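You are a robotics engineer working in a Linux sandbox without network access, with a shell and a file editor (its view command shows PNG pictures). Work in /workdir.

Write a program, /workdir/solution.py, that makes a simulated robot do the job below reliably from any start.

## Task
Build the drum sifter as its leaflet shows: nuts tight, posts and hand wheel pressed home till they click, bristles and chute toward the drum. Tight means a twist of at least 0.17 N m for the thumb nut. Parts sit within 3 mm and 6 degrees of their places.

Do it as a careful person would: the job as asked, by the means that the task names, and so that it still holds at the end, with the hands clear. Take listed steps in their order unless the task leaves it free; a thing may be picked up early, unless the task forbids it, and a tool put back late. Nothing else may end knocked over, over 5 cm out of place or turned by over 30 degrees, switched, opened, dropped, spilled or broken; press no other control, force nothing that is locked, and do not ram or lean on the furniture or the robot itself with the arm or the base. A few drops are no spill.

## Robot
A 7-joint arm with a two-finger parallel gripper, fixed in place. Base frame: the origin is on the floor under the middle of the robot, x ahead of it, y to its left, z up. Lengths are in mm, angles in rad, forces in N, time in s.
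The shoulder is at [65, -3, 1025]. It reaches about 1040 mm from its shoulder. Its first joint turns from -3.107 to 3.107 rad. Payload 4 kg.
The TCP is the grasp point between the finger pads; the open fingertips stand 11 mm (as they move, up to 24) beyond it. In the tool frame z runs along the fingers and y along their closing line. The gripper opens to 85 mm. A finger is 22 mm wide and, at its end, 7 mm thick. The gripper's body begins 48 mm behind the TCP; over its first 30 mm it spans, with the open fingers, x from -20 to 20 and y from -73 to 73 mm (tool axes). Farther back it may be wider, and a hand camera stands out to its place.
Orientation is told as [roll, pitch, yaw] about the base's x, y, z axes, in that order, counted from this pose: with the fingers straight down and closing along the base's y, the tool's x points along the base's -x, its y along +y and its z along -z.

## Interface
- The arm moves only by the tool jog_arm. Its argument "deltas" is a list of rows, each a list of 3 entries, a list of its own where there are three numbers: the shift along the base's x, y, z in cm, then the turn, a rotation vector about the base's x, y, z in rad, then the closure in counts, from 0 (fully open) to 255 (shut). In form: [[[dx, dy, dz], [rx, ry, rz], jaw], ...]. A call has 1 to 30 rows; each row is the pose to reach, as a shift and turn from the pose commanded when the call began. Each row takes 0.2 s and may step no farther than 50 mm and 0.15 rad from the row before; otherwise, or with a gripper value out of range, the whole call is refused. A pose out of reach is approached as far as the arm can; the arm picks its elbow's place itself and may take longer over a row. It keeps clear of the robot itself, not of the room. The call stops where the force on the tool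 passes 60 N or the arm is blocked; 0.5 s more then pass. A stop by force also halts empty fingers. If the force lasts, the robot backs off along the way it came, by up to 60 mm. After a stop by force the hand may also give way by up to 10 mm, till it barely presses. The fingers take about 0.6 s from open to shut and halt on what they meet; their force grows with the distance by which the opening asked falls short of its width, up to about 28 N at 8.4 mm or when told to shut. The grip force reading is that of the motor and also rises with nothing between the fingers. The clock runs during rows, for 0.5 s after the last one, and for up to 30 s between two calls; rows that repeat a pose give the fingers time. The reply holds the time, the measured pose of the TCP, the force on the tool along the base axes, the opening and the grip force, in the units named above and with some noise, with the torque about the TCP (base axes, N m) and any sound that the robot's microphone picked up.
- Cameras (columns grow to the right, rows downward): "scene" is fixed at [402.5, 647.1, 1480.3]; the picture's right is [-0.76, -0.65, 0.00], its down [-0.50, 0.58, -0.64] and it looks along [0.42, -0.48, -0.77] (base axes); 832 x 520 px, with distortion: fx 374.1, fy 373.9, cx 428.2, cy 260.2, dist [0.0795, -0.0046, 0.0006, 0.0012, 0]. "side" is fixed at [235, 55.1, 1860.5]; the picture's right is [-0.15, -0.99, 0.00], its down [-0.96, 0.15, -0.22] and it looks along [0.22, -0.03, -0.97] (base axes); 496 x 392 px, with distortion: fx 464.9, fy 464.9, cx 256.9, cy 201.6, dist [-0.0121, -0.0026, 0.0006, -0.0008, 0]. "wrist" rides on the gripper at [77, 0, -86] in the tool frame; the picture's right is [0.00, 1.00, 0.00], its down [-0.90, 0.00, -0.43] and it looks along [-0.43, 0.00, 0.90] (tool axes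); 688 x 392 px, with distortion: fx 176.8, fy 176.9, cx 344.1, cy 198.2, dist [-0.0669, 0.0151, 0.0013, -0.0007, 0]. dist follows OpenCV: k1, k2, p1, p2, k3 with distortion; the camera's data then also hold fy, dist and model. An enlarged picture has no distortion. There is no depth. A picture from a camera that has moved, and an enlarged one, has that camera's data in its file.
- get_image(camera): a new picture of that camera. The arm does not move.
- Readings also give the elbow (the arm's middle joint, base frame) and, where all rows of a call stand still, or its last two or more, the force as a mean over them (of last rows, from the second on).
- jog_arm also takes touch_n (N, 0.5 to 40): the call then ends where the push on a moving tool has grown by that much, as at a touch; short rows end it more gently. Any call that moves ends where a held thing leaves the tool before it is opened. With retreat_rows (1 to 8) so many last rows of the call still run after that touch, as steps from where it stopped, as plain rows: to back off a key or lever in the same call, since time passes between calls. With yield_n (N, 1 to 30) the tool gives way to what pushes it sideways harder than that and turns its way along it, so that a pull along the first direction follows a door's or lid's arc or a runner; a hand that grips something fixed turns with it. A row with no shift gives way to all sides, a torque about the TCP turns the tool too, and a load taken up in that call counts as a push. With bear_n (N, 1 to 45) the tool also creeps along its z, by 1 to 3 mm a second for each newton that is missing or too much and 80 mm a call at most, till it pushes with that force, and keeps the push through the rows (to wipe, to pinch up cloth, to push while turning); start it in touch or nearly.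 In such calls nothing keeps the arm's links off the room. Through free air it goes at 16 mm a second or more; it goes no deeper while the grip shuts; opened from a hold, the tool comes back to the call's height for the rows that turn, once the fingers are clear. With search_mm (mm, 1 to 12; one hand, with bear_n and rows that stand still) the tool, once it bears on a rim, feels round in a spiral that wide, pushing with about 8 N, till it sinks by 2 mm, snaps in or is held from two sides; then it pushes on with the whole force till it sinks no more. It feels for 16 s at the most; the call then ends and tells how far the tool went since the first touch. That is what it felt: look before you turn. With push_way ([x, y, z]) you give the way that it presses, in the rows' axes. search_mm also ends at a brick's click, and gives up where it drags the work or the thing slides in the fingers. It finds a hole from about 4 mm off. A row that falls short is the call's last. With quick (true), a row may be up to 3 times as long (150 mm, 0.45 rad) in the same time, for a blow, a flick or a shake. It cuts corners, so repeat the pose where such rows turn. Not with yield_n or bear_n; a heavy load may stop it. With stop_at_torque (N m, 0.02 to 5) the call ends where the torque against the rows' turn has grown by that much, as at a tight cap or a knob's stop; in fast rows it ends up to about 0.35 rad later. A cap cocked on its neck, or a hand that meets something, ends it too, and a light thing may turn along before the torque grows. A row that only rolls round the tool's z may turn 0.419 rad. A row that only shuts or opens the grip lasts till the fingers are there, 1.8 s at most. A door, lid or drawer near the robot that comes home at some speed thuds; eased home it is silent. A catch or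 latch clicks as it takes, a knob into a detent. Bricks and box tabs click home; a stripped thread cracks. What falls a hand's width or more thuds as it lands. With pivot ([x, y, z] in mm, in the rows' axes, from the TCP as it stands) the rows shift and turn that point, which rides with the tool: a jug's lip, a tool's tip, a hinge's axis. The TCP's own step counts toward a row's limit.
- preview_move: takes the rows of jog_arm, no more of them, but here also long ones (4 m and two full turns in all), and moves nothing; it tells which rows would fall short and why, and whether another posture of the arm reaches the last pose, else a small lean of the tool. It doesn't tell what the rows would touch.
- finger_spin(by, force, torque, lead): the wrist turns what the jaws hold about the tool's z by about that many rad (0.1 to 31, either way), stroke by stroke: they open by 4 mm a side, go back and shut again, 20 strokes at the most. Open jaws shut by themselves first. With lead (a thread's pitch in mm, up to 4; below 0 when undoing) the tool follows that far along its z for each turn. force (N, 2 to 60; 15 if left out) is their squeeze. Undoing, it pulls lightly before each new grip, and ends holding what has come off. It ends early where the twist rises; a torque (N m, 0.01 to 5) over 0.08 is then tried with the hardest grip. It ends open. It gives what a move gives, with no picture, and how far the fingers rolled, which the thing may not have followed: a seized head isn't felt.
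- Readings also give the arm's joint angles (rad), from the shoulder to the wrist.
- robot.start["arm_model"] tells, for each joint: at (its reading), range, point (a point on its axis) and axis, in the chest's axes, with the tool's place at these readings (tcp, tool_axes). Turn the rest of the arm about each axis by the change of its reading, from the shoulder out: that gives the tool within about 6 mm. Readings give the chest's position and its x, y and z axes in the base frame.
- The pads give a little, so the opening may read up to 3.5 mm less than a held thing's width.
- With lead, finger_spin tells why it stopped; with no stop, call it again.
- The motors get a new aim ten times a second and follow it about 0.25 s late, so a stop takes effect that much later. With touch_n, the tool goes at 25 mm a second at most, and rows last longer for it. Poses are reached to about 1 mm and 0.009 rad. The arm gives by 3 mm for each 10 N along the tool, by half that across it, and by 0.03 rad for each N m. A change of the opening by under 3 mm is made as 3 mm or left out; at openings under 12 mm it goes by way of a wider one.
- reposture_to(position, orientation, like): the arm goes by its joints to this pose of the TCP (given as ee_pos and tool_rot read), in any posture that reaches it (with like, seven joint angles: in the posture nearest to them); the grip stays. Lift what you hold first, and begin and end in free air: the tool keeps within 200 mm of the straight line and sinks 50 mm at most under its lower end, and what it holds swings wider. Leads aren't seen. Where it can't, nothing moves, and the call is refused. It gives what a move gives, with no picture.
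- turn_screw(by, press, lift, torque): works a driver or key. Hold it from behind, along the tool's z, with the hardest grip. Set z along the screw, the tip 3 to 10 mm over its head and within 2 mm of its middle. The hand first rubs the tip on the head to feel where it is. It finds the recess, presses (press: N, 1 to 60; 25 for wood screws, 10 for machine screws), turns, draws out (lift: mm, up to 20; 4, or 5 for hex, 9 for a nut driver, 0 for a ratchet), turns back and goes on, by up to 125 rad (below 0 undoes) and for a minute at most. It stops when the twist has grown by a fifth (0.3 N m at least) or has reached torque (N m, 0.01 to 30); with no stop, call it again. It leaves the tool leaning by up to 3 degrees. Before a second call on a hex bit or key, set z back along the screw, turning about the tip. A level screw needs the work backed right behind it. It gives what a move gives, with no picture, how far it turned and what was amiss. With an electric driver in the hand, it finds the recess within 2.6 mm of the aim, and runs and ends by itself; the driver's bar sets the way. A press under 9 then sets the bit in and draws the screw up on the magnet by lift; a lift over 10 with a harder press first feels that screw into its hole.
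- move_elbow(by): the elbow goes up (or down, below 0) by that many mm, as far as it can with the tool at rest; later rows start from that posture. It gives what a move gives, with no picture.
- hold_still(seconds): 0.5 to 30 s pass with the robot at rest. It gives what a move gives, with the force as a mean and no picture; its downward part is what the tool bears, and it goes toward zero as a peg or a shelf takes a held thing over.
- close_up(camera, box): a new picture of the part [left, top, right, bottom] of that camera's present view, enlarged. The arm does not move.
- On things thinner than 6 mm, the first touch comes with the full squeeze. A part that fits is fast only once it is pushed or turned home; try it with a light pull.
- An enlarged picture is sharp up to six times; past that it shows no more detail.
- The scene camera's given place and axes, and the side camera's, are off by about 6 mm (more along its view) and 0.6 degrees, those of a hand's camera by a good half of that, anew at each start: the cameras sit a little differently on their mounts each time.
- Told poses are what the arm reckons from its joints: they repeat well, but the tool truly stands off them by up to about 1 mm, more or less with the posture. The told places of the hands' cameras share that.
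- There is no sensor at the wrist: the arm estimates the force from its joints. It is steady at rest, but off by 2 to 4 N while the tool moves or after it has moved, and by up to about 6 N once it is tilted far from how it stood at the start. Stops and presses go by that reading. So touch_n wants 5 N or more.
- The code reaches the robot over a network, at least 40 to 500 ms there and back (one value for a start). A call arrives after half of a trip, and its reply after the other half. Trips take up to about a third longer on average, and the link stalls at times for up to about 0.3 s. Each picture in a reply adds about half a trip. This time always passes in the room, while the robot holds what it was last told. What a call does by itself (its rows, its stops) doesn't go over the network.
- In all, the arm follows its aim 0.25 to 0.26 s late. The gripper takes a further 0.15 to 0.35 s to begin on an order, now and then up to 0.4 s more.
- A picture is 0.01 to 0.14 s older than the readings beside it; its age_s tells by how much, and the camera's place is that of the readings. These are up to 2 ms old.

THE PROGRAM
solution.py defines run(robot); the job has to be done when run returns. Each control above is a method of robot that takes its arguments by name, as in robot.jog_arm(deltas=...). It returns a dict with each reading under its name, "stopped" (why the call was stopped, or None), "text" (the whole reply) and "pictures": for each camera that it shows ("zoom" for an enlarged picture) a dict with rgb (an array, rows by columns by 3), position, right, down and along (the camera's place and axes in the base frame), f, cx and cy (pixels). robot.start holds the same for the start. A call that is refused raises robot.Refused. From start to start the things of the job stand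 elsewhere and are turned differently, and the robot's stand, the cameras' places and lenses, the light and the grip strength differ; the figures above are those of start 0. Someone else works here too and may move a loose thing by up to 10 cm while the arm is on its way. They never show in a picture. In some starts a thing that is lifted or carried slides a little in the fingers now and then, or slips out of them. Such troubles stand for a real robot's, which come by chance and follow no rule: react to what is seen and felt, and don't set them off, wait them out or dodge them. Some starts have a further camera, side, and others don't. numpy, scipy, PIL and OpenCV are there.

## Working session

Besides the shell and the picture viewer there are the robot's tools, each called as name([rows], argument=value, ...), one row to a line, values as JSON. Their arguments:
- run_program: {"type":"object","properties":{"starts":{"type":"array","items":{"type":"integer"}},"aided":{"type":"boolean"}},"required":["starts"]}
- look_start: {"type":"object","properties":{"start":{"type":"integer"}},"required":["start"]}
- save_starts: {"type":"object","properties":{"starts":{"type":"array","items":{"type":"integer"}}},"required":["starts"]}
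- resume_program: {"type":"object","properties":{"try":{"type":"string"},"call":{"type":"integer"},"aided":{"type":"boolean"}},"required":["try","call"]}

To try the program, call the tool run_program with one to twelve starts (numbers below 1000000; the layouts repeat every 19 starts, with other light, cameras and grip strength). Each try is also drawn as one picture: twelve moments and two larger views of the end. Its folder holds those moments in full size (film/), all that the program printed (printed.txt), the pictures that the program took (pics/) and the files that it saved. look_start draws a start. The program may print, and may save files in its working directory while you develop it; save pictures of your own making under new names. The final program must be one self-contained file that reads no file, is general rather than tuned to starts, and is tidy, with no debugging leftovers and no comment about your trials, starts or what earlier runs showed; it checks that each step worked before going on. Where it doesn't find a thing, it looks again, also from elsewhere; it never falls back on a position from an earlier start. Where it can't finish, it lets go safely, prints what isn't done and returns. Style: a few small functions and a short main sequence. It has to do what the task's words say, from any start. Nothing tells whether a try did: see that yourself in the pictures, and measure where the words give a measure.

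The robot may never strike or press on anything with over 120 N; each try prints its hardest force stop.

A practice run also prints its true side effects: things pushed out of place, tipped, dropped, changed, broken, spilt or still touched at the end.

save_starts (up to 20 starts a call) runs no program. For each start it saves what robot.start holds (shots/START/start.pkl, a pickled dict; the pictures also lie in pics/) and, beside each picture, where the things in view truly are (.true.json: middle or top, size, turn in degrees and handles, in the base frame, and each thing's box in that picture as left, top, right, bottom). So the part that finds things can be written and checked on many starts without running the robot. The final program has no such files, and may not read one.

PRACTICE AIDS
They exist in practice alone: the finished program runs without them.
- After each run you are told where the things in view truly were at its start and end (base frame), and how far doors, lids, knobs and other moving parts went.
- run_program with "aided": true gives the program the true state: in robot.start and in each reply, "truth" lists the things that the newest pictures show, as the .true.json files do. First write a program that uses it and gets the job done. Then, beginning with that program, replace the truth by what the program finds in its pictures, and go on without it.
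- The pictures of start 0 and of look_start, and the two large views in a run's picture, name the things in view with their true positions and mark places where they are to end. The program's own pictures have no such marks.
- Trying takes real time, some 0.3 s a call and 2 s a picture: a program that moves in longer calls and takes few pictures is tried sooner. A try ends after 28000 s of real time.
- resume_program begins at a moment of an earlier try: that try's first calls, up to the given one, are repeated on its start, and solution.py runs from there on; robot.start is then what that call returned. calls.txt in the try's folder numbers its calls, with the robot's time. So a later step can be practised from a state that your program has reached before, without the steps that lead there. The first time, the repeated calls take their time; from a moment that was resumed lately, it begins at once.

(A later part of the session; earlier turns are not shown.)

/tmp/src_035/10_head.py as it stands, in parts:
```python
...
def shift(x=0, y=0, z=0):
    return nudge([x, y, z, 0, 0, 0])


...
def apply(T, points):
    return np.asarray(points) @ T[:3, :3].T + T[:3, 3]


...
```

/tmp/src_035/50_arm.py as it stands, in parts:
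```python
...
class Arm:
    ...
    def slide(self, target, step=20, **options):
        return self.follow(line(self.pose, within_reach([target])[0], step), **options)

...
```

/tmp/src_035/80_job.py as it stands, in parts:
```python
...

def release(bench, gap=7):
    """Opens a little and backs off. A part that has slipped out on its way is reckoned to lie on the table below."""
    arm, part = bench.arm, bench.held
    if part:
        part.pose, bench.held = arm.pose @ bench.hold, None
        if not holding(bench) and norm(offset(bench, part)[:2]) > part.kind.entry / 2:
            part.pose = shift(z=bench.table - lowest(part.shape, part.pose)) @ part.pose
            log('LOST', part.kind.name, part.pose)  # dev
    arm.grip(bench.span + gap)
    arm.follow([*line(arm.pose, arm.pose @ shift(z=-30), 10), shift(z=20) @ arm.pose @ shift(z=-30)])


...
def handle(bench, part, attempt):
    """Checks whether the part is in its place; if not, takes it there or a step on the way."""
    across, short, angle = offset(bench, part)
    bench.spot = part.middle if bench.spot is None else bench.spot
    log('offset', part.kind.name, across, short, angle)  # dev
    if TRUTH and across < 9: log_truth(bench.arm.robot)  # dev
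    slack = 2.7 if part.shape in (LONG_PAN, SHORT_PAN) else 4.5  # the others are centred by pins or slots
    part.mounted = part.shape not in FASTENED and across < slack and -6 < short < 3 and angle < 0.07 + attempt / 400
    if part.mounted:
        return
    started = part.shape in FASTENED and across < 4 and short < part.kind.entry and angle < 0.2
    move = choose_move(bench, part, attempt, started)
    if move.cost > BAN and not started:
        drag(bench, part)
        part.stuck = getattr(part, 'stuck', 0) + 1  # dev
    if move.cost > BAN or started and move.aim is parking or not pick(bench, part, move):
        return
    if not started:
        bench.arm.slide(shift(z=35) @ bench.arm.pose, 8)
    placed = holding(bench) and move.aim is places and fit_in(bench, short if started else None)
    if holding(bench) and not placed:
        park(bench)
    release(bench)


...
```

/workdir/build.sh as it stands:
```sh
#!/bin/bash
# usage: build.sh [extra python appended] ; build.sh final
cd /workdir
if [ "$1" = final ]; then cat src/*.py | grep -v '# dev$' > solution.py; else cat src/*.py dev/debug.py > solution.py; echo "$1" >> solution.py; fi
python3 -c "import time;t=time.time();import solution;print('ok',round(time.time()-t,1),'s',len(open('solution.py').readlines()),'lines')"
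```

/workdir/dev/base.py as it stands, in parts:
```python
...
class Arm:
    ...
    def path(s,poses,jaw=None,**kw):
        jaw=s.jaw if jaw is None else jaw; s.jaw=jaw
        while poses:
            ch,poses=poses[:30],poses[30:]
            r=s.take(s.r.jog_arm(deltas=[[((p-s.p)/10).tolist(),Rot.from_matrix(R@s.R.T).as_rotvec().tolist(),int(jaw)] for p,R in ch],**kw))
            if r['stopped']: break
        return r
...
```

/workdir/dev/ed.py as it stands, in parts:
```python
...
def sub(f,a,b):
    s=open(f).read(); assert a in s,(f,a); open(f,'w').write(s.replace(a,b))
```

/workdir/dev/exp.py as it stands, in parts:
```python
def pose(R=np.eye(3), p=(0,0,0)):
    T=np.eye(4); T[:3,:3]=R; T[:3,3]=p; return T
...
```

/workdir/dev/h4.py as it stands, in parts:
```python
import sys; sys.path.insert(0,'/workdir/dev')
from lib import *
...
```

run_program(starts=[305,304], aided=true)

```text
start 305: the program ran to its end; ended at 336 s after 244 calls; force stops 0; side effects: none; picture: runs/038_start305/film.png
truly, at the start (base frame, mm): long catch pan middle [360.0, 275.0, 755.0], turned -90.0 degrees; short catch pan middle [371.0, 136.0, 755.0], turned -178.0 degrees; drum stand middle [555.0, 555.0, 799.0], turned -90.0 degrees; axle keeper middle [643.0, 657.0, 746.0], turned -109.0 degrees; drum stand middle [555.0, 505.0, 799.0], turned -90.0 degrees; axle keeper middle [535.0, 647.0, 746.0], turned 139.0 degrees; mesh drum middle [356.0, -77.0, 802.0], turned 180.0 degrees; drum brush middle [457.0, -55.0, 756.0], turned 92.0 degrees; feed hopper middle [330.0, 437.0, 787.0], turned 8.0 degrees; thumb nut middle [396.0, 383.0, 750.0], turned 157.0 degrees; thumb nut middle [423.0, 457.0, 756.0], turned 36.0 degrees; thumb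 nut middle [737.0, 504.0, 747.0], turned -140.0 degrees; thumb nut middle [486.0, 442.0, 756.0], turned -122.0 degrees; hand wheel middle [715.0, -75.0, 752.0], turned 180.0 degrees; metal post middle [608.0, -5.0, 824.0], turned -90.0 degrees; metal post middle [608.0, -55.0, 824.0], turned -90.0 degrees
truly, at the end (base frame, mm): long catch pan middle [360.0, 275.0, 755.0], turned -90.0 degrees; short catch pan middle [371.0, 136.0, 755.0], turned -178.0 degrees; drum stand middle [555.0, 555.0, 799.0], turned -90.0 degrees; axle keeper middle [643.0, 657.0, 746.0], turned -109.0 degrees; drum stand middle [555.0, 505.0, 799.0], turned -90.0 degrees; axle keeper middle [535.0, 647.0, 746.0], turned 139.0 degrees; mesh drum middle [356.0, -77.0, 802.0], turned 180.0 degrees; drum brush middle [448.0, -53.0, 754.0], turned 87.0 degrees; feed hopper middle [330.0, 437.0, 787.0], turned 8.0 degrees; thumb nut middle [396.0, 383.0, 750.0], turned 157.0 degrees; thumb nut middle [423.0, 457.0, 756.0], turned 36.0 degrees; thumb nut middle [737.0, 504.0, 747.0], turned -140.0 degrees; thumb nut middle [486.0, 442.0, 756.0], turned -122.0 degrees; hand wheel middle [715.0, -75.0, 752.0], turned 180.0 degrees; metal post middle [608.0, -4.0, 824.0], turned -91.0 degrees; metal post middle [607.0, -54.0, 824.0], turned -92.0 degrees
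0 plain -0.012 -0.09 13.9 [([608.0, -5.0, 824.0], 0), ([608.0, -55.0, 824.0], 0)]
1 twist -0.012 -0.09 13.9 [([608.0, -6.0, 824.0], 0), ([608.0, -56.0, 824.0], 0)]
2 plain -0.017 0.06 13.9 [([608.0, -6.0, 824.0], 0), ([608.0, -56.0, 824.0], 0)]
3 twist -0.017 0.06 13.9 [([608.0, -6.0, 824.0], 0), ([608.0, -56.0, 824.0], 0)]
4 plain -0.022 0.09 13.9 [([608.0, -6.0, 824.0], 0), ([608.0, -56.0, 824.0], 0)]
5 twist -0.022 0.09 13.9 [([608.0, -7.0, 824.0], 0), ([608.0, -57.0, 824.0], 0)]
6 plain -0.027 -0.34 13.9 [([608.0, -8.0, 824.0], 0), ([608.0, -58.0, 824.0], 0)]
7 twist -0.027 -0.34 13.9 [([608.0, -9.0, 824.0], 0), ([608.0, -59.0, 824.0], 0)]
8 plain 0.032 0.72 13.9 [([608.0, -9.0, 824.0], 0), ([606.0, -58.0, 824.0], 0)]
9 twist 0.032 0.72 13.9 [([606.0, -6.0, 824.0], 0), ([605.0, -56.0, 824.0], 0)]
10 plain -0.037 1.15 13.9 [([608.0, -7.0, 824.0], 0), ([607.0, -57.0, 824.0], 0)]
11 twist -0.037 1.15 13.9 [([608.0, -7.0, 824.0], 0), ([608.0, -57.0, 824.0], 0)]
12 plain 0.042 -0.55 13.5 [([608.0, -6.0, 824.0], 0), ([609.0, -56.0, 824.0], 0)]
13 twist 0.042 -0.55 13.5 [([609.0, -3.0, 824.0], 0), ([610.0, -53.0, 824.0], 0)]
14 plain -0.047 -0.78 13.9 [([608.0, -5.0, 824.0], 0), ([608.0, -55.0, 824.0], 0)]
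15 twist -0.047 -0.78 13.9 [([608.0, -8.0, 824.0], 0), ([607.0, -58.0, 824.0], 0)]
16 plain 0.052 1.16 13.9 [([607.0, -8.0, 824.0], 0), ([605.0, -58.0, 824.0], 0)]
17 twist 0.052 1.16 13.9 [([605.0, -8.0, 824.0], 0), ([602.0, -58.0, 824.0], 0)]
  feel 875.0
18 plain 0.057 -1.08 13.9 [([607.0, -7.0, 824.0], 0), ([605.0, -57.0, 824.0], 0)]
19 twist 0.057 -1.08 13.9 [([608.0, -4.0, 824.0], 0), ([607.0, -54.0, 824.0], 0)]

start 304: the program ran to its end; ended at 335 s after 243 calls; force stops 0; side effects: none; picture: runs/038_start304/film.png
truly, at the start (base frame, mm): long catch pan middle [416.0, 143.0, 755.0], turned -88.0 degrees; short catch pan middle [380.0, -1.0, 755.0], turned 108.0 degrees; drum stand middle [605.0, 405.0, 799.0], turned -90.0 degrees; axle keeper middle [724.0, 336.0, 746.0], turned 101.0 degrees; drum stand middle [605.0, 355.0, 799.0], turned -90.0 degrees; axle keeper middle [506.0, 329.0, 755.0], turned -12.0 degrees; mesh drum middle [376.0, -233.0, 802.0], turned 176.0 degrees; drum brush middle [552.0, -206.0, 758.0], turned -90.0 degrees; feed hopper middle [405.0, 331.0, 784.0], turned -8.0 degrees; thumb nut middle [430.0, 452.0, 747.0], turned -25.0 degrees; thumb nut middle [509.0, 398.0, 756.0], turned -110.0 degrees; thumb nut middle [730.0, 419.0, 747.0], turned 61.0 degrees; thumb nut middle [767.0, 241.0, 747.0], turned 94.0 degrees; hand wheel middle [563.0, -371.0, 752.0], turned -48.0 degrees; metal post middle [658.0, -155.0, 824.0], turned -90.0 degrees; metal post middle [658.0, -205.0, 824.0], turned -90.0 degrees
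truly, at the end (base frame, mm): long catch pan middle [416.0, 143.0, 755.0], turned -88.0 degrees; short catch pan middle [380.0, -1.0, 755.0], turned 108.0 degrees; drum stand middle [605.0, 405.0, 799.0], turned -90.0 degrees; axle keeper middle [724.0, 336.0, 746.0], turned 101.0 degrees; drum stand middle [605.0, 355.0, 799.0], turned -90.0 degrees; axle keeper middle [506.0, 329.0, 755.0], turned -12.0 degrees; mesh drum middle [376.0, -233.0, 802.0], turned 176.0 degrees; drum brush middle [548.0, -199.0, 758.0], turned -91.0 degrees; feed hopper middle [405.0, 331.0, 784.0], turned -8.0 degrees; thumb nut middle [430.0, 452.0, 747.0], turned -25.0 degrees; thumb nut middle [509.0, 398.0, 756.0], turned -110.0 degrees; thumb nut middle [730.0, 419.0, 747.0], turned 61.0 degrees; thumb nut middle [767.0, 241.0, 747.0], turned 94.0 degrees; hand wheel middle [563.0, -371.0, 752.0], turned -48.0 degrees; metal post middle [655.0, -148.0, 824.0], turned -90.0 degrees; metal post middle [654.0, -198.0, 824.0], turned -90.0 degrees
0 plain -0.012 0.18 13.7 [([658.0, -155.0, 824.0], 0), ([658.0, -205.0, 824.0], 0)]
1 twist -0.012 0.18 13.7 [([658.0, -155.0, 824.0], 0), ([658.0, -205.0, 824.0], 0)]
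2 plain 0.017 -1.02 13.7 [([658.0, -155.0, 824.0], 0), ([658.0, -205.0, 824.0], 0)]
3 twist 0.017 -1.02 13.7 [([659.0, -153.0, 824.0], 0), ([660.0, -203.0, 824.0], 0)]
4 plain -0.022 0.76 14.1 [([659.0, -153.0, 824.0], 0), ([660.0, -203.0, 824.0], 0)]
5 twist -0.022 0.76 14.1 [([659.0, -154.0, 824.0], 0), ([661.0, -204.0, 824.0], 0)]
6 plain -0.027 -0.98 13.7 [([659.0, -154.0, 824.0], 0), ([661.0, -204.0, 824.0], 0)]
7 twist -0.027 -0.98 13.7 [([659.0, -154.0, 824.0], 0), ([661.0, -204.0, 824.0], 0)]
8 plain -0.032 0.68 14.1 [([661.0, -156.0, 824.0], 0), ([662.0, -206.0, 824.0], 0)]
9 twist -0.032 0.68 14.1 [([661.0, -157.0, 824.0], 0), ([663.0, -207.0, 824.0], 0)]
10 plain 0.037 0.84 14.1 [([661.0, -157.0, 824.0], 0), ([662.0, -207.0, 824.0], 0)]
11 twist 0.037 0.84 14.1 [([660.0, -156.0, 824.0], 0), ([661.0, -206.0, 824.0], 0)]
12 plain 0.042 0.25 14.1 [([659.0, -154.0, 824.0], 0), ([660.0, -204.0, 824.0], 0)]
13 twist 0.042 0.25 14.1 [([658.0, -151.0, 824.0], 0), ([659.0, -202.0, 824.0], 0)]
14 plain -0.047 -0.24 13.7 [([658.0, -153.0, 824.0], 0), ([659.0, -203.0, 824.0], 0)]
15 twist -0.047 -0.24 13.7 [([658.0, -156.0, 824.0], 0), ([657.0, -206.0, 824.0], 0)]
16 plain 0.052 -0.39 14.1 [([658.0, -154.0, 824.0], 0), ([658.0, -204.0, 824.0], 0)]
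17 twist 0.052 -0.39 14.1 [([657.0, -150.0, 824.0], 0), ([658.0, -201.0, 824.0], 0)]
18 plain 0.057 0.99 13.7 [([656.0, -150.0, 824.0], 0), ([656.0, -200.0, 824.0], 0)]
19 twist 0.057 0.99 13.7 [([654.0, -148.0, 824.0], 0), ([654.0, -198.0, 824.0], 0)]
```

```bash
cd /workdir && grep -n "shift(z=35) @ bench.arm.pose" -B3 -A4 src/80_job.py; python3 - <<'E'
import sys; sys.path.insert(0,'/workdir/dev')
from ed import *
sub(J,'''        bench.arm.slide(shift(z=35) @ bench.arm.pose, 8)
''','''        lift_out(bench)
''')
import re
for f in (P,J):
    if 'def release(' in open(f).read():
        sub(f,'''def release(''','''def lift_out(bench):
    """Lifts till the fingers are above where the part stood, so that a part that slides back can't drag its holder."""
    arm, part = bench.arm, bench.held
    top = apply(part.pose, part.shape.corners)[:, 2].max()
    arm.slide(shift(z=np.clip(top + 32 - arm.pose[2, 3], 35, 70)) @ arm.pose, 8)


def release(''')
E
./build.sh final
```

```text
253-    if move.cost > BAN or started and move.aim is parking or not pick(bench, part, move):
254-        return
255-    if not started:
256:        bench.arm.slide(shift(z=35) @ bench.arm.pose, 8)
257-    placed = holding(bench) and move.aim is places and fit_in(bench, short if started else None)
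258-    if holding(bench) and not placed:
259-        park(bench)
260-    release(bench)
ok 2.3 s 1489 lines
```

save_starts(starts=[500,501,502,503,504,505,506,507,508,509,510,511,512,513,514,515,516,517,518,519])

```text
shots/500: start.pkl, pics/000_scene.true.json, pics/000_wrist.true.json, pics/000_side.true.json
shots/501: start.pkl, pics/000_scene.true.json, pics/000_wrist.true.json, pics/000_side.true.json
shots/502: start.pkl, pics/000_scene.true.json, pics/000_wrist.true.json, pics/000_side.true.json
shots/503: start.pkl, pics/000_scene.true.json, pics/000_wrist.true.json, pics/000_side.true.json
shots/504: start.pkl, pics/000_scene.true.json, pics/000_wrist.true.json, pics/000_side.true.json
shots/505: start.pkl, pics/000_scene.true.json, pics/000_wrist.true.json, pics/000_side.true.json
shots/506: start.pkl, pics/000_scene.true.json, pics/000_wrist.true.json, pics/000_side.true.json
shots/507: start.pkl, pics/000_scene.true.json, pics/000_wrist.true.json, pics/000_side.true.json
shots/508: start.pkl, pics/000_scene.true.json, pics/000_wrist.true.json, pics/000_side.true.json
shots/509: start.pkl, pics/000_scene.true.json, pics/000_wrist.true.json, pics/000_side.true.json
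shots/510: start.pkl, pics/000_scene.true.json, pics/000_wrist.true.json, pics/000_side.true.json
shots/511: start.pkl, pics/000_scene.true.json, pics/000_wrist.true.json, pics/000_side.true.json
shots/512: start.pkl, pics/000_scene.true.json, pics/000_wrist.true.json, pics/000_side.true.json
shots/513: start.pkl, pics/000_scene.true.json, pics/000_wrist.true.json, pics/000_side.true.json
shots/514: start.pkl, pics/000_scene.true.json, pics/000_wrist.true.json, pics/000_side.true.json
shots/515: start.pkl, pics/000_scene.true.json, pics/000_wrist.true.json, pics/000_side.true.json
shots/516: start.pkl, pics/000_scene.true.json, pics/000_wrist.true.json, pics/000_side.true.json
shots/517: start.pkl, pics/000_scene.true.json, pics/000_wrist.true.json, pics/000_side.true.json
shots/518: start.pkl, pics/000_scene.true.json, pics/000_wrist.true.json, pics/000_side.true.json
shots/519: start.pkl, pics/000_scene.true.json, pics/000_wrist.true.json, pics/000_side.true.json
```

save_starts(starts=[520,521,522,523,524,525,526,527,528,529,530,531,532,533,534,535,536,537,538,539])

```text
shots/520: start.pkl, pics/000_scene.true.json, pics/000_wrist.true.json, pics/000_side.true.json
shots/521: start.pkl, pics/000_scene.true.json, pics/000_wrist.true.json, pics/000_side.true.json
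shots/522: start.pkl, pics/000_scene.true.json, pics/000_wrist.true.json, pics/000_side.true.json
shots/523: start.pkl, pics/000_scene.true.json, pics/000_wrist.true.json, pics/000_side.true.json
shots/524: start.pkl, pics/000_scene.true.json, pics/000_wrist.true.json, pics/000_side.true.json
shots/525: start.pkl, pics/000_scene.true.json, pics/000_wrist.true.json, pics/000_side.true.json
shots/526: start.pkl, pics/000_scene.true.json, pics/000_wrist.true.json, pics/000_side.true.json
shots/527: start.pkl, pics/000_scene.true.json, pics/000_wrist.true.json, pics/000_side.true.json
shots/528: start.pkl, pics/000_scene.true.json, pics/000_wrist.true.json, pics/000_side.true.json
shots/529: start.pkl, pics/000_scene.true.json, pics/000_wrist.true.json, pics/000_side.true.json
shots/530: start.pkl, pics/000_scene.true.json, pics/000_wrist.true.json, pics/000_side.true.json
shots/531: start.pkl, pics/000_scene.true.json, pics/000_wrist.true.json, pics/000_side.true.json
shots/532: start.pkl, pics/000_scene.true.json, pics/000_wrist.true.json, pics/000_side.true.json
shots/533: start.pkl, pics/000_scene.true.json, pics/000_wrist.true.json, pics/000_side.true.json
shots/534: start.pkl, pics/000_scene.true.json, pics/000_wrist.true.json, pics/000_side.true.json
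shots/535: start.pkl, pics/000_scene.true.json, pics/000_wrist.true.json, pics/000_side.true.json
shots/536: start.pkl, pics/000_scene.true.json, pics/000_wrist.true.json, pics/000_side.true.json
shots/537: start.pkl, pics/000_scene.true.json, pics/000_wrist.true.json, pics/000_side.true.json
shots/538: start.pkl, pics/000_scene.true.json, pics/000_wrist.true.json, pics/000_side.true.json
shots/539: start.pkl, pics/000_scene.true.json, pics/000_wrist.true.json, pics/000_side.true.json
```

save_starts(starts=[540,541,542,543,544,545,546,547,548,549,550,551,552,553,554,555,556,557,558,559])

```text
shots/540: start.pkl, pics/000_scene.true.json, pics/000_wrist.true.json, pics/000_side.true.json
shots/541: start.pkl, pics/000_scene.true.json, pics/000_wrist.true.json, pics/000_side.true.json
shots/542: start.pkl, pics/000_scene.true.json, pics/000_wrist.true.json, pics/000_side.true.json
shots/543: start.pkl, pics/000_scene.true.json, pics/000_wrist.true.json, pics/000_side.true.json
shots/544: start.pkl, pics/000_scene.true.json, pics/000_wrist.true.json, pics/000_side.true.json
shots/545: start.pkl, pics/000_scene.true.json, pics/000_wrist.true.json, pics/000_side.true.json
shots/546: start.pkl, pics/000_scene.true.json, pics/000_wrist.true.json, pics/000_side.true.json
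shots/547: start.pkl, pics/000_scene.true.json, pics/000_wrist.true.json, pics/000_side.true.json
shots/548: start.pkl, pics/000_scene.true.json, pics/000_wrist.true.json, pics/000_side.true.json
shots/549: start.pkl, pics/000_scene.true.json, pics/000_wrist.true.json, pics/000_side.true.json
shots/550: start.pkl, pics/000_scene.true.json, pics/000_wrist.true.json, pics/000_side.true.json
shots/551: start.pkl, pics/000_scene.true.json, pics/000_wrist.true.json, pics/000_side.true.json
shots/552: start.pkl, pics/000_scene.true.json, pics/000_wrist.true.json, pics/000_side.true.json
shots/553: start.pkl, pics/000_scene.true.json, pics/000_wrist.true.json, pics/000_side.true.json
shots/554: start.pkl, pics/000_scene.true.json, pics/000_wrist.true.json, pics/000_side.true.json
shots/555: start.pkl, pics/000_scene.true.json, pics/000_wrist.true.json, pics/000_side.true.json
shots/556: start.pkl, pics/000_scene.true.json, pics/000_wrist.true.json, pics/000_side.true.json
shots/557: start.pkl, pics/000_scene.true.json, pics/000_wrist.true.json, pics/000_side.true.json
shots/558: start.pkl, pics/000_scene.true.json, pics/000_wrist.true.json, pics/000_side.true.json
shots/559: start.pkl, pics/000_scene.true.json, pics/000_wrist.true.json, pics/000_side.true.json
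```

save_starts(starts=[560,561,562,563,564,565,566,567,568,569,570,571,572,573,574,575,576,577,578,579])

```text
shots/560: start.pkl, pics/000_scene.true.json, pics/000_wrist.true.json, pics/000_side.true.json
shots/561: start.pkl, pics/000_scene.true.json, pics/000_wrist.true.json, pics/000_side.true.json
shots/562: start.pkl, pics/000_scene.true.json, pics/000_wrist.true.json, pics/000_side.true.json
shots/563: start.pkl, pics/000_scene.true.json, pics/000_wrist.true.json, pics/000_side.true.json
shots/564: start.pkl, pics/000_scene.true.json, pics/000_wrist.true.json, pics/000_side.true.json
shots/565: start.pkl, pics/000_scene.true.json, pics/000_wrist.true.json, pics/000_side.true.json
shots/566: start.pkl, pics/000_scene.true.json, pics/000_wrist.true.json, pics/000_side.true.json
shots/567: start.pkl, pics/000_scene.true.json, pics/000_wrist.true.json, pics/000_side.true.json
shots/568: start.pkl, pics/000_scene.true.json, pics/000_wrist.true.json, pics/000_side.true.json
shots/569: start.pkl, pics/000_scene.true.json, pics/000_wrist.true.json, pics/000_side.true.json
shots/570: start.pkl, pics/000_scene.true.json, pics/000_wrist.true.json, pics/000_side.true.json
shots/571: start.pkl, pics/000_scene.true.json, pics/000_wrist.true.json, pics/000_side.true.json
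shots/572: start.pkl, pics/000_scene.true.json, pics/000_wrist.true.json, pics/000_side.true.json
shots/573: start.pkl, pics/000_scene.true.json, pics/000_wrist.true.json, pics/000_side.true.json
shots/574: start.pkl, pics/000_scene.true.json, pics/000_wrist.true.json, pics/000_side.true.json
shots/575: start.pkl, pics/000_scene.true.json, pics/000_wrist.true.json, pics/000_side.true.json
shots/576: start.pkl, pics/000_scene.true.json, pics/000_wrist.true.json, pics/000_side.true.json
shots/577: start.pkl, pics/000_scene.true.json, pics/000_wrist.true.json, pics/000_side.true.json
shots/578: start.pkl, pics/000_scene.true.json, pics/000_wrist.true.json, pics/000_side.true.json
shots/579: start.pkl, pics/000_scene.true.json, pics/000_wrist.true.json, pics/000_side.true.json
```

```bash
cd /workdir && cat > dev/expo.py <<'E'
import glob,cv2,numpy as np,os
rows=[]
for d in glob.glob('/workdir/shots/*')+glob.glob('/workdir/runs/0[123]*_start*'):
    s=int(d.split('/')[-1].split('start')[-1]); r=[s]
    if any(x[0]==s for x in rows) or not os.path.exists(d+'/pics/000_wrist.png'): continue
    for c in ('wrist','scene','side'):
        f=f'{d}/pics/000_{c}.png'; im=cv2.imread(f) if os.path.exists(f) else None
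        r+=[round(im.mean()),round(float((im.max(2)>252).mean()),2)] if im is not None else [0,0]
    rows.append(r)
print(len(rows))
for k,c in ((1,'wrist'),(3,'scene'),(5,'side')):
    R=sorted([r for r in rows if r[k]],key=lambda r:r[k]); print(c,len(R),[(r[0],r[k]) for r in R[:6]],'median',R[len(R)//2][k],[(r[0],r[k],r[k+1]) for r in R[-8:]])
E
python3 dev/expo.py
```

```text
185
wrist 185 [(135, 70), (115, 74), (302, 74), (512, 76), (535, 76), (509, 78)] median 93 [(100, 121, 0.08), (57, 121, 0.07), (39, 122, 0.06), (42, 122, 0.07), (503, 127, 0.08), (314, 127, 0.09), (514, 136, 0.13), (315, 204, 0.65)]
scene 185 [(508, 66), (516, 74), (205, 79), (202, 80), (103, 81), (546, 82)] median 100 [(314, 126, 0.0), (10, 127, 0.03), (122, 128, 0.04), (503, 129, 0.0), (100, 131, 0.02), (573, 133, 0.15), (39, 136, 0.05), (579, 140, 0.06)]
side 185 [(537, 72), (523, 73), (9, 75), (575, 81), (135, 81), (106, 84)] median 106 [(526, 128, 0.08), (117, 129, 0.08), (207, 129, 0.02), (39, 129, 0.08), (504, 131, 0.08), (573, 131, 0.06), (41, 133, 0.08), (539, 139, 0.05)]
```

```bash
cd /workdir && ./build.sh '' && cp -r src /tmp/src_039
```

```text
ok 2.6 s 1609 lines
```

run_program(starts=[305,514,111,102,307,317,318], aided=false)

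```text
start 305: the program ran to its end; ended at 2075 s after 708 calls; force stops 0; side effects: none; picture: runs/043_start305/film.png
truly, at the start (base frame, mm): long catch pan middle [360.0, 275.0, 755.0], turned -90.0 degrees; short catch pan middle [371.0, 136.0, 755.0], turned -178.0 degrees; drum stand middle [555.0, 555.0, 799.0], turned -90.0 degrees; axle keeper middle [643.0, 657.0, 746.0], turned -109.0 degrees; drum stand middle [555.0, 505.0, 799.0], turned -90.0 degrees; axle keeper middle [535.0, 647.0, 746.0], turned 139.0 degrees; mesh drum middle [356.0, -77.0, 802.0], turned 180.0 degrees; drum brush middle [457.0, -55.0, 756.0], turned 92.0 degrees; feed hopper middle [330.0, 437.0, 787.0], turned 8.0 degrees; thumb nut middle [396.0, 383.0, 750.0], turned 157.0 degrees; thumb nut middle [423.0, 457.0, 756.0], turned 36.0 degrees; thumb nut middle [737.0, 504.0, 747.0], turned -140.0 degrees; thumb nut middle [486.0, 442.0, 756.0], turned -122.0 degrees; hand wheel middle [715.0, -75.0, 752.0], turned 180.0 degrees; metal post middle [608.0, -5.0, 824.0], turned -90.0 degrees; metal post middle [608.0, -55.0, 824.0], turned -90.0 degrees
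truly, at the end (base frame, mm): long catch pan middle [524.0, 231.0, 773.0], turned -90.0 degrees; short catch pan middle [525.0, 126.0, 773.0], turned -90.0 degrees; drum stand middle [526.0, 316.0, 808.0], turned -90.0 degrees; axle keeper middle [526.0, 316.0, 864.0], turned 90.0 degrees; drum stand middle [524.0, 74.0, 808.0], turned -90.0 degrees; axle keeper middle [524.0, 74.0, 864.0], turned 90.0 degrees; mesh drum middle [525.0, 185.0, 852.0], turned 180.0 degrees; drum brush middle [579.0, 195.0, 905.0], turned -90.0 degrees; feed hopper middle [525.0, 302.0, 907.0], turned -90.0 degrees; thumb nut middle [552.0, 75.0, 877.0], turned 75.0 degrees; thumb nut middle [498.0, 315.0, 877.0], turned 20.0 degrees; thumb nut middle [498.0, 75.0, 877.0], turned -137.0 degrees; thumb nut middle [552.0, 315.0, 877.0], turned -143.0 degrees; hand wheel middle [525.0, 42.0, 852.0], turned 0.0 degrees; metal post middle [593.0, 255.0, 833.0], turned -54.0 degrees; metal post middle [593.0, 135.0, 833.0], turned -133.0 degrees
robot s 2075 real 2172

start 514: the program ran to its end; ended at 2029 s after 638 calls; force stops 0; side effects: none; picture: runs/043_start514/film.png
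truly, at the start (base frame, mm): long catch pan middle [360.0, 275.0, 755.0], turned -90.0 degrees; short catch pan middle [371.0, 136.0, 755.0], turned -178.0 degrees; drum stand middle [555.0, 555.0, 799.0], turned -90.0 degrees; axle keeper middle [643.0, 657.0, 746.0], turned -109.0 degrees; drum stand middle [555.0, 505.0, 799.0], turned -90.0 degrees; axle keeper middle [535.0, 647.0, 746.0], turned 139.0 degrees; mesh drum middle [356.0, -77.0, 802.0], turned 180.0 degrees; drum brush middle [457.0, -55.0, 756.0], turned 92.0 degrees; feed hopper middle [330.0, 437.0, 787.0], turned 8.0 degrees; thumb nut middle [396.0, 383.0, 750.0], turned 157.0 degrees; thumb nut middle [423.0, 457.0, 756.0], turned 36.0 degrees; thumb nut middle [737.0, 504.0, 747.0], turned -140.0 degrees; thumb nut middle [486.0, 442.0, 756.0], turned -122.0 degrees; hand wheel middle [715.0, -75.0, 752.0], turned 180.0 degrees; metal post middle [608.0, -5.0, 824.0], turned -90.0 degrees; metal post middle [608.0, -55.0, 824.0], turned -90.0 degrees
truly, at the end (base frame, mm): long catch pan middle [524.0, 230.0, 773.0], turned -90.0 degrees; short catch pan middle [525.0, 124.0, 773.0], turned -90.0 degrees; drum stand middle [524.0, 315.0, 808.0], turned -90.0 degrees; axle keeper middle [524.0, 315.0, 864.0], turned 90.0 degrees; drum stand middle [526.0, 75.0, 808.0], turned -90.0 degrees; axle keeper middle [525.0, 75.0, 864.0], turned 90.0 degrees; mesh drum middle [525.0, 183.0, 852.0], turned -180.0 degrees; drum brush middle [579.0, 195.0, 905.0], turned -90.0 degrees; feed hopper middle [525.0, 302.0, 907.0], turned -90.0 degrees; thumb nut middle [498.0, 75.0, 877.0], turned -129.0 degrees; thumb nut middle [498.0, 315.0, 877.0], turned 1.0 degrees; thumb nut middle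 [552.0, 75.0, 877.0], turned 97.0 degrees; thumb nut middle [552.0, 315.0, 877.0], turned -158.0 degrees; hand wheel middle [526.0, 41.0, 852.0], turned 0.0 degrees; metal post middle [593.0, 255.0, 833.0], turned -152.0 degrees; metal post middle [593.0, 135.0, 833.0], turned -147.0 degrees
robot s 2029 real 2125

start 111: the program ran to its end; ended at 1548 s after 549 calls; force stops 0; side effects: dr nut2 on the floor; picture: runs/043_start111/film.png
truly, at the start (base frame, mm): long catch pan middle [266.0, 362.0, 755.0], turned -111.0 degrees; short catch pan middle [344.0, 270.0, 755.0], turned -47.0 degrees; drum stand middle [218.0, 716.0, 799.0], turned -43.0 degrees; axle keeper middle [306.0, 620.0, 755.0], turned -135.0 degrees; drum stand middle [254.0, 681.0, 799.0], turned -43.0 degrees; axle keeper middle [215.0, 808.0, 746.0], turned 153.0 degrees; mesh drum middle [486.0, 124.0, 802.0], turned -142.0 degrees; drum brush middle [603.0, 221.0, 758.0], turned 145.0 degrees; feed hopper middle [110.0, 526.0, 787.0], turned 45.0 degrees; thumb nut middle [179.0, 575.0, 756.0], turned -109.0 degrees; thumb nut middle [39.0, 690.0, 747.0], turned -119.0 degrees; thumb nut middle [27.0, 512.0, 747.0], turned -84.0 degrees; thumb nut middle [233.0, 597.0, 756.0], turned 139.0 degrees; hand wheel middle [707.0, 129.0, 752.0], turned 94.0 degrees; metal post middle [646.0, 356.0, 824.0], turned -45.0 degrees; metal post middle [681.0, 320.0, 824.0], turned -45.0 degrees
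truly, at the end (base frame, mm): long catch pan middle [420.0, 466.0, 776.0], turned -44.0 degrees; short catch pan middle [495.0, 388.0, 773.0], turned 135.0 degrees; drum stand middle [360.0, 524.0, 808.0], turned -45.0 degrees; axle keeper middle [360.0, 524.0, 864.0], turned 135.0 degrees; drum stand middle [530.0, 353.0, 808.0], turned -45.0 degrees; axle keeper middle [530.0, 354.0, 864.0], turned 135.0 degrees; mesh drum middle [453.0, 431.0, 852.0], turned -136.0 degrees; drum brush middle [603.0, 221.0, 758.0], turned 145.0 degrees; feed hopper middle [64.0, 473.0, 787.0], turned 46.0 degrees; thumb nut middle [125.0, 480.0, 756.0], turned -110.0 degrees; thumb nut middle [341.0, 504.0, 877.0], turned -134.0 degrees; thumb nut middle [-321.0, 200.0, 10.0], turned -14.0 degrees; thumb nut middle [379.0, 542.0, 877.0], turned 95.0 degrees; hand wheel middle [707.0, 129.0, 752.0], turned 94.0 degrees; metal post middle [646.0, 356.0, 824.0], turned -45.0 degrees; metal post middle [681.0, 320.0, 824.0], turned -45.0 degrees
Not done: the nut and all after it.
robot s 1548 real 1604

start 102: the program ran to its end; ended at 1828 s after 594 calls; force stops 0; side effects: none; picture: runs/043_start102/film.png
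truly, at the start (base frame, mm): long catch pan middle [364.0, 189.0, 755.0], turned -86.0 degrees; short catch pan middle [317.0, 34.0, 755.0], turned 120.0 degrees; drum stand middle [555.0, 455.0, 799.0], turned -90.0 degrees; axle keeper middle [447.0, 396.0, 755.0], turned -85.0 degrees; drum stand middle [555.0, 405.0, 799.0], turned -90.0 degrees; axle keeper middle [409.0, 530.0, 746.0], turned -119.0 degrees; mesh drum middle [349.0, -195.0, 802.0], turned 178.0 degrees; drum brush middle [717.0, -339.0, 749.0], turned 169.0 degrees; feed hopper middle [302.0, 357.0, 762.0], turned 2.0 degrees; thumb nut middle [510.0, 297.0, 756.0], turned 170.0 degrees; thumb nut middle [697.0, 351.0, 747.0], turned 1.0 degrees; thumb nut middle [641.0, 335.0, 747.0], turned -133.0 degrees; thumb nut middle [644.0, 32.0, 747.0], turned 113.0 degrees; hand wheel middle [760.0, -195.0, 752.0], turned 166.0 degrees; metal post middle [608.0, -105.0, 824.0], turned -90.0 degrees; metal post middle [608.0, -155.0, 824.0], turned -90.0 degrees
truly, at the end (base frame, mm): long catch pan middle [525.0, 131.0, 773.0], turned 89.0 degrees; short catch pan middle [523.0, 25.0, 773.0], turned -90.0 degrees; drum stand middle [525.0, 215.0, 808.0], turned -90.0 degrees; axle keeper middle [523.0, -25.0, 864.0], turned -91.0 degrees; drum stand middle [524.0, -25.0, 808.0], turned -91.0 degrees; axle keeper middle [524.0, 215.0, 864.0], turned 90.0 degrees; mesh drum middle [524.0, 84.0, 852.0], turned 180.0 degrees; drum brush middle [579.0, 94.0, 905.0], turned -90.0 degrees; feed hopper middle [524.0, 202.0, 907.0], turned -90.0 degrees; thumb nut middle [551.0, -25.0, 877.0], turned 131.0 degrees; thumb nut middle [498.0, 215.0, 877.0], turned -48.0 degrees; thumb nut middle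 [552.0, 215.0, 877.0], turned -159.0 degrees; thumb nut middle [497.0, -25.0, 877.0], turned 109.0 degrees; hand wheel middle [524.0, -58.0, 852.0], turned 0.0 degrees; metal post middle [592.0, 34.0, 833.0], turned 9.0 degrees; metal post middle [585.0, 214.0, 833.0], turned -150.0 degrees
robot s 1828 real 1942

start 307: the program ran to its end; ended at 2000 s after 648 calls; force stops 0; side effects: none; picture: runs/043_start307/film.png
truly, at the start (base frame, mm): long catch pan middle [384.0, 230.0, 755.0], turned 128.0 degrees; short catch pan middle [392.0, 93.0, 755.0], turned -97.0 degrees; drum stand middle [605.0, 505.0, 799.0], turned -90.0 degrees; axle keeper middle [420.0, 579.0, 746.0], turned 1.0 degrees; drum stand middle [605.0, 455.0, 799.0], turned -90.0 degrees; axle keeper middle [606.0, 384.0, 755.0], turned -157.0 degrees; mesh drum middle [376.0, -145.0, 802.0], turned 180.0 degrees; drum brush middle [559.0, -103.0, 758.0], turned -88.0 degrees; feed hopper middle [397.0, 402.0, 787.0], turned -2.0 degrees; thumb nut middle [784.0, 458.0, 747.0], turned 146.0 degrees; thumb nut middle [725.0, 418.0, 747.0], turned 113.0 degrees; thumb nut middle [534.0, 449.0, 756.0], turned 81.0 degrees; thumb nut middle [328.0, 399.0, 747.0], turned 114.0 degrees; hand wheel middle [747.0, -289.0, 752.0], turned 38.0 degrees; metal post middle [663.0, -48.0, 824.0], turned -88.0 degrees; metal post middle [665.0, -98.0, 824.0], turned -88.0 degrees
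truly, at the end (base frame, mm): long catch pan middle [575.0, 180.0, 773.0], turned 90.0 degrees; short catch pan middle [575.0, 76.0, 773.0], turned 90.0 degrees; drum stand middle [574.0, 266.0, 808.0], turned -90.0 degrees; axle keeper middle [575.0, 265.0, 864.0], turned -90.0 degrees; drum stand middle [574.0, 26.0, 808.0], turned -90.0 degrees; axle keeper middle [575.0, 24.0, 864.0], turned 90.0 degrees; mesh drum middle [574.0, 135.0, 852.0], turned -180.0 degrees; drum brush middle [629.0, 145.0, 905.0], turned -90.0 degrees; feed hopper middle [574.0, 252.0, 907.0], turned -90.0 degrees; thumb nut middle [548.0, 25.0, 877.0], turned -169.0 degrees; thumb nut middle [547.0, 265.0, 877.0], turned 34.0 degrees; thumb nut middle [601.0, 265.0, 877.0], turned 61.0 degrees; thumb nut middle [602.0, 25.0, 877.0], turned 101.0 degrees; hand wheel middle [575.0, -8.0, 852.0], turned 0.0 degrees; metal post middle [643.0, 205.0, 833.0], turned -145.0 degrees; metal post middle [643.0, 85.0, 833.0], turned -169.0 degrees
robot s 2000 real 2064

start 317: the program ran to its end; ended at 2297 s after 681 calls; force stops 0; side effects: none; picture: runs/043_start317/film.png
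truly, at the start (base frame, mm): long catch pan middle [341.0, 145.0, 755.0], turned 85.0 degrees; short catch pan middle [325.0, 28.0, 755.0], turned -89.0 degrees; drum stand middle [555.0, 405.0, 799.0], turned -90.0 degrees; axle keeper middle [675.0, 298.0, 746.0], turned 167.0 degrees; drum stand middle [555.0, 355.0, 799.0], turned -90.0 degrees; axle keeper middle [528.0, 453.0, 746.0], turned -80.0 degrees; mesh drum middle [324.0, -211.0, 802.0], turned 179.0 degrees; drum brush middle [502.0, -206.0, 758.0], turned -90.0 degrees; feed hopper middle [327.0, 349.0, 787.0], turned 16.0 degrees; thumb nut middle [665.0, 382.0, 747.0], turned 47.0 degrees; thumb nut middle [753.0, 396.0, 747.0], turned -80.0 degrees; thumb nut middle [494.0, 250.0, 756.0], turned 146.0 degrees; thumb nut middle [643.0, 99.0, 747.0], turned -88.0 degrees; hand wheel middle [753.0, -288.0, 752.0], turned -108.0 degrees; metal post middle [608.0, -155.0, 824.0], turned -90.0 degrees; metal post middle [608.0, -205.0, 824.0], turned -90.0 degrees
truly, at the end (base frame, mm): long catch pan middle [526.0, 81.0, 773.0], turned -89.0 degrees; short catch pan middle [526.0, -25.0, 773.0], turned 90.0 degrees; drum stand middle [525.0, 165.0, 808.0], turned -90.0 degrees; axle keeper middle [525.0, -76.0, 864.0], turned -90.0 degrees; drum stand middle [526.0, -75.0, 808.0], turned -90.0 degrees; axle keeper middle [525.0, 166.0, 864.0], turned -90.0 degrees; mesh drum middle [526.0, 33.0, 852.0], turned -180.0 degrees; drum brush middle [579.0, 45.0, 905.0], turned -90.0 degrees; feed hopper middle [525.0, 152.0, 907.0], turned -90.0 degrees; thumb nut middle [552.0, 165.0, 877.0], turned 14.0 degrees; thumb nut middle [498.0, 165.0, 877.0], turned -150.0 degrees; thumb nut middle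 [552.0, -75.0, 877.0], turned 114.0 degrees; thumb nut middle [498.0, -75.0, 877.0], turned -112.0 degrees; hand wheel middle [527.0, -110.0, 852.0], turned -180.0 degrees; metal post middle [593.0, 105.0, 833.0], turned 116.0 degrees; metal post middle [465.0, 165.0, 833.0], turned -130.0 degrees
robot s 2297 real 2153

start 318: the program ran to its end; ended at 1963 s after 597 calls; force stops 0; side effects: none; picture: runs/043_start318/film.png
truly, at the start (base frame, mm): long catch pan middle [402.0, 251.0, 755.0], turned 8.0 degrees; short catch pan middle [379.0, 135.0, 755.0], turned -103.0 degrees; drum stand middle [589.0, 521.0, 799.0], turned -87.0 degrees; axle keeper middle [532.0, 593.0, 746.0], turned 121.0 degrees; drum stand middle [592.0, 471.0, 799.0], turned -87.0 degrees; axle keeper middle [688.0, 365.0, 746.0], turned -176.0 degrees; mesh drum middle [383.0, -118.0, 802.0], turned -171.0 degrees; drum brush middle [556.0, -134.0, 758.0], turned -95.0 degrees; feed hopper middle [408.0, 567.0, 761.0], turned -168.0 degrees; thumb nut middle [532.0, 422.0, 756.0], turned -84.0 degrees; thumb nut middle [771.0, 423.0, 747.0], turned 100.0 degrees; thumb nut middle [695.0, 191.0, 747.0], turned 73.0 degrees; thumb nut middle [478.0, 423.0, 756.0], turned -22.0 degrees; hand wheel middle [528.0, -252.0, 761.0], turned 25.0 degrees; metal post middle [666.0, -93.0, 824.0], turned -95.0 degrees; metal post middle [662.0, -143.0, 824.0], turned -95.0 degrees
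truly, at the end (base frame, mm): long catch pan middle [574.0, 182.0, 773.0], turned -90.0 degrees; short catch pan middle [575.0, 74.0, 773.0], turned 90.0 degrees; drum stand middle [574.0, 265.0, 808.0], turned -90.0 degrees; axle keeper middle [574.0, 24.0, 864.0], turned 90.0 degrees; drum stand middle [575.0, 24.0, 808.0], turned -90.0 degrees; axle keeper middle [576.0, 265.0, 864.0], turned -90.0 degrees; mesh drum middle [575.0, 135.0, 852.0], turned -180.0 degrees; drum brush middle [629.0, 144.0, 905.0], turned -90.0 degrees; feed hopper middle [574.0, 252.0, 907.0], turned -91.0 degrees; thumb nut middle [602.0, 265.0, 877.0], turned -120.0 degrees; thumb nut middle [602.0, 25.0, 877.0], turned -2.0 degrees; thumb nut middle [548.0, 25.0, 877.0], turned 48.0 degrees; thumb nut middle [548.0, 265.0, 877.0], turned -34.0 degrees; hand wheel middle [575.0, -8.0, 852.0], turned 0.0 degrees; metal post middle [643.0, 85.0, 833.0], turned -169.0 degrees; metal post middle [635.0, 265.0, 833.0], turned -37.0 degrees
robot s 1963 real 2047
```

```bash
cd /workdir && ./sm.sh 043_start111 | fold -w 230; for s in 305 514 102 307 317 318; do ./sm.sh 043_start$s | tail -1 | tr '|' '\n' | grep -E "LOST|FORCE|low|wide|touch|UNWIND|H[0-9]" | sed "s/^/$s/"; done; for s in 300 301 306 314 316; do ./sm.sh 036_start$s | tail -1 | tr '|' '\n' | grep -E "LOST|FORCE|low|wide|touch|UNWIND|H[0-9]" | sed "s/^/$s/"; done
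```

```text
== 043_start111  1548 real 1604 cpu 258 MB 514 | Not done: the nut and all after it. robot s 1548 real 1604 
 | 114 long: @ H2/3 H7/4 pres s-2 [2.2 2.5 0.07] | 214 short: @ s6 feel s6 feel s6 [1.6 -0.7 0.00] | 304 stand: @ thud H23/1 H8/4 pres s57 feel s2 @ H4/0 s0 [1.0 0.2 0.01] | 431 stand: low0.29 wide0.61 @ s1 [1.0 0.1 0.00] | 517 dr
um: @ H1/4 s3 feel s1 [0.9 0.8 0.01] | 581 keeper: @ p36 s10 feel s-0 [2.2 0.4 0.00] | 640 keeper: low0.04 wide0.62 @ s10 feel s-1 [1.1 0.3 0.00] | 719 nut: @ s6 r16 r16 r6! | 936 nut: low0.19 wide0.56 @ s6 r17 r16 r5! | 1183 nut:
 low0.05 wide0.42 low0.32 @ p1080 p1020 @ p1080 p1020 @ p1080 p1020 @ p1080 p1020 @ p1080 p1020 @ p1080 p1020 @ p1080 p1020 @ p1080 p1020 @ p1080 p1020 @ p1080 p1020 @ p1080 p1020 @ p1080 p1020 @ p1080 p1020 @ p1080 p1020
305 109 long: @ H3/3 s-3 [1.2 -0.5 0.00] 
305 181 short: @ LOST @ s-1 [1.1 -0.3 0.00] 
305 321 stand: @ H6/2 LOST [1.1 -0.7 0.00] 
305 1037 nut: @ p1060 LOST low0.02 wide0.55 @ p4110 p405 g355 PARK s3 @ p2040 p61 @ p1030 p38 PARK s3 @ trk s6 r16 r16 r6! 
305 1689 wheel: @ H2/8 pres s17 feel s4 snap 
514 390 drum: @ H11/1 H10/3 pres s1 [0.9 0.4 0.02] 
514 1358 nut: @ p1060 PARK s3 @ H10/3 H10/2 pres s7 r15 r16 r8! 
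514 1653 wheel: @ H4/1 H3/1 s16 snap feel s0 
102 113 long: @ H4/1 H5/2 s-2 [1.3 0.4 0.01] 
102 1479 wheel: @ H4/2 snap s1 
102 1628 post: @ H11/1 s2 snap 
102 1724 brush: @ trk H3/5 trk s1 [1.1 -0.4 0.00] 
102 1773 hopper: @ H4/0 s1 [0.1 0.5 0.02]
307 1081 nut: @ p1060 PARK s3 @ LOST @ s7 r18 r16 r5! 
307 1784 post: @ H13/0 s1 snap 
317 239 short: @ H7/1 s-1 [0.7 -1.0 0.00] 
317 457 drum: @ H2/6 s1 [1.3 -0.3 0.00] 
317 660 nut: @ p89 LOST @ p1020 p77 g70 PARK s2 @ s6 r17 r16 r5! 
317 1223 nut: low0.27 wide0.70 @ s6 r16 r16 r7! 
317 1719 wheel: @ H2/3 s18 snap feel s-0 
317 1893 post: @ LOST @ p1020 p179 g38 PARK s2 @ LOST @ p102 p75 g31 s1 snap 
317 2171 brush: @ H2/4 trk s0 [1.0 -0.3 0.01] 
300 120 long: @ H4/2 s4 feel s3 feel s3 [7.6 2.9 0.05] s2 [0.5 -0.4 0.01] 
300 262 short: @ H3/0 s1 [0.7 0.5 0.00] 
300 1290 nut: @ p90 PARK s3 @ thud LOST @ s5 r15 r16 r7! 
300 1595 wheel: @ H5/3 g1010 PARK s3 @ snap s-1 
300 1785 post: @ H11/0 s2 snap 
300 1928 hopper: @ H19/1 s1 [1.4 -0.1 0.15] s1 [0.4 0.8 0.00]
301 122 long: @ H4/3 s-2 [0.6 0.4 0.01] 
306 452 keeper: @ p125 p122 H3/12 pres s1 [1.1 0.7 0.00] 
314 411 drum: @ H3/3 s1 [1.8 0.7 0.00] 
316 299 stand: @ H5/4 LOST [1.1 -0.4 0.03] 
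316 351 stand: @ s129 s32 s32 LOST [0.6 0.1 0.01] 
316 1577 wheel: @ p27 picktouch@1604 @ p32 picktouch@1628 @ p32 picktouch@1658 @ p33 picktouch@1680 @ p37 snap s0 
```

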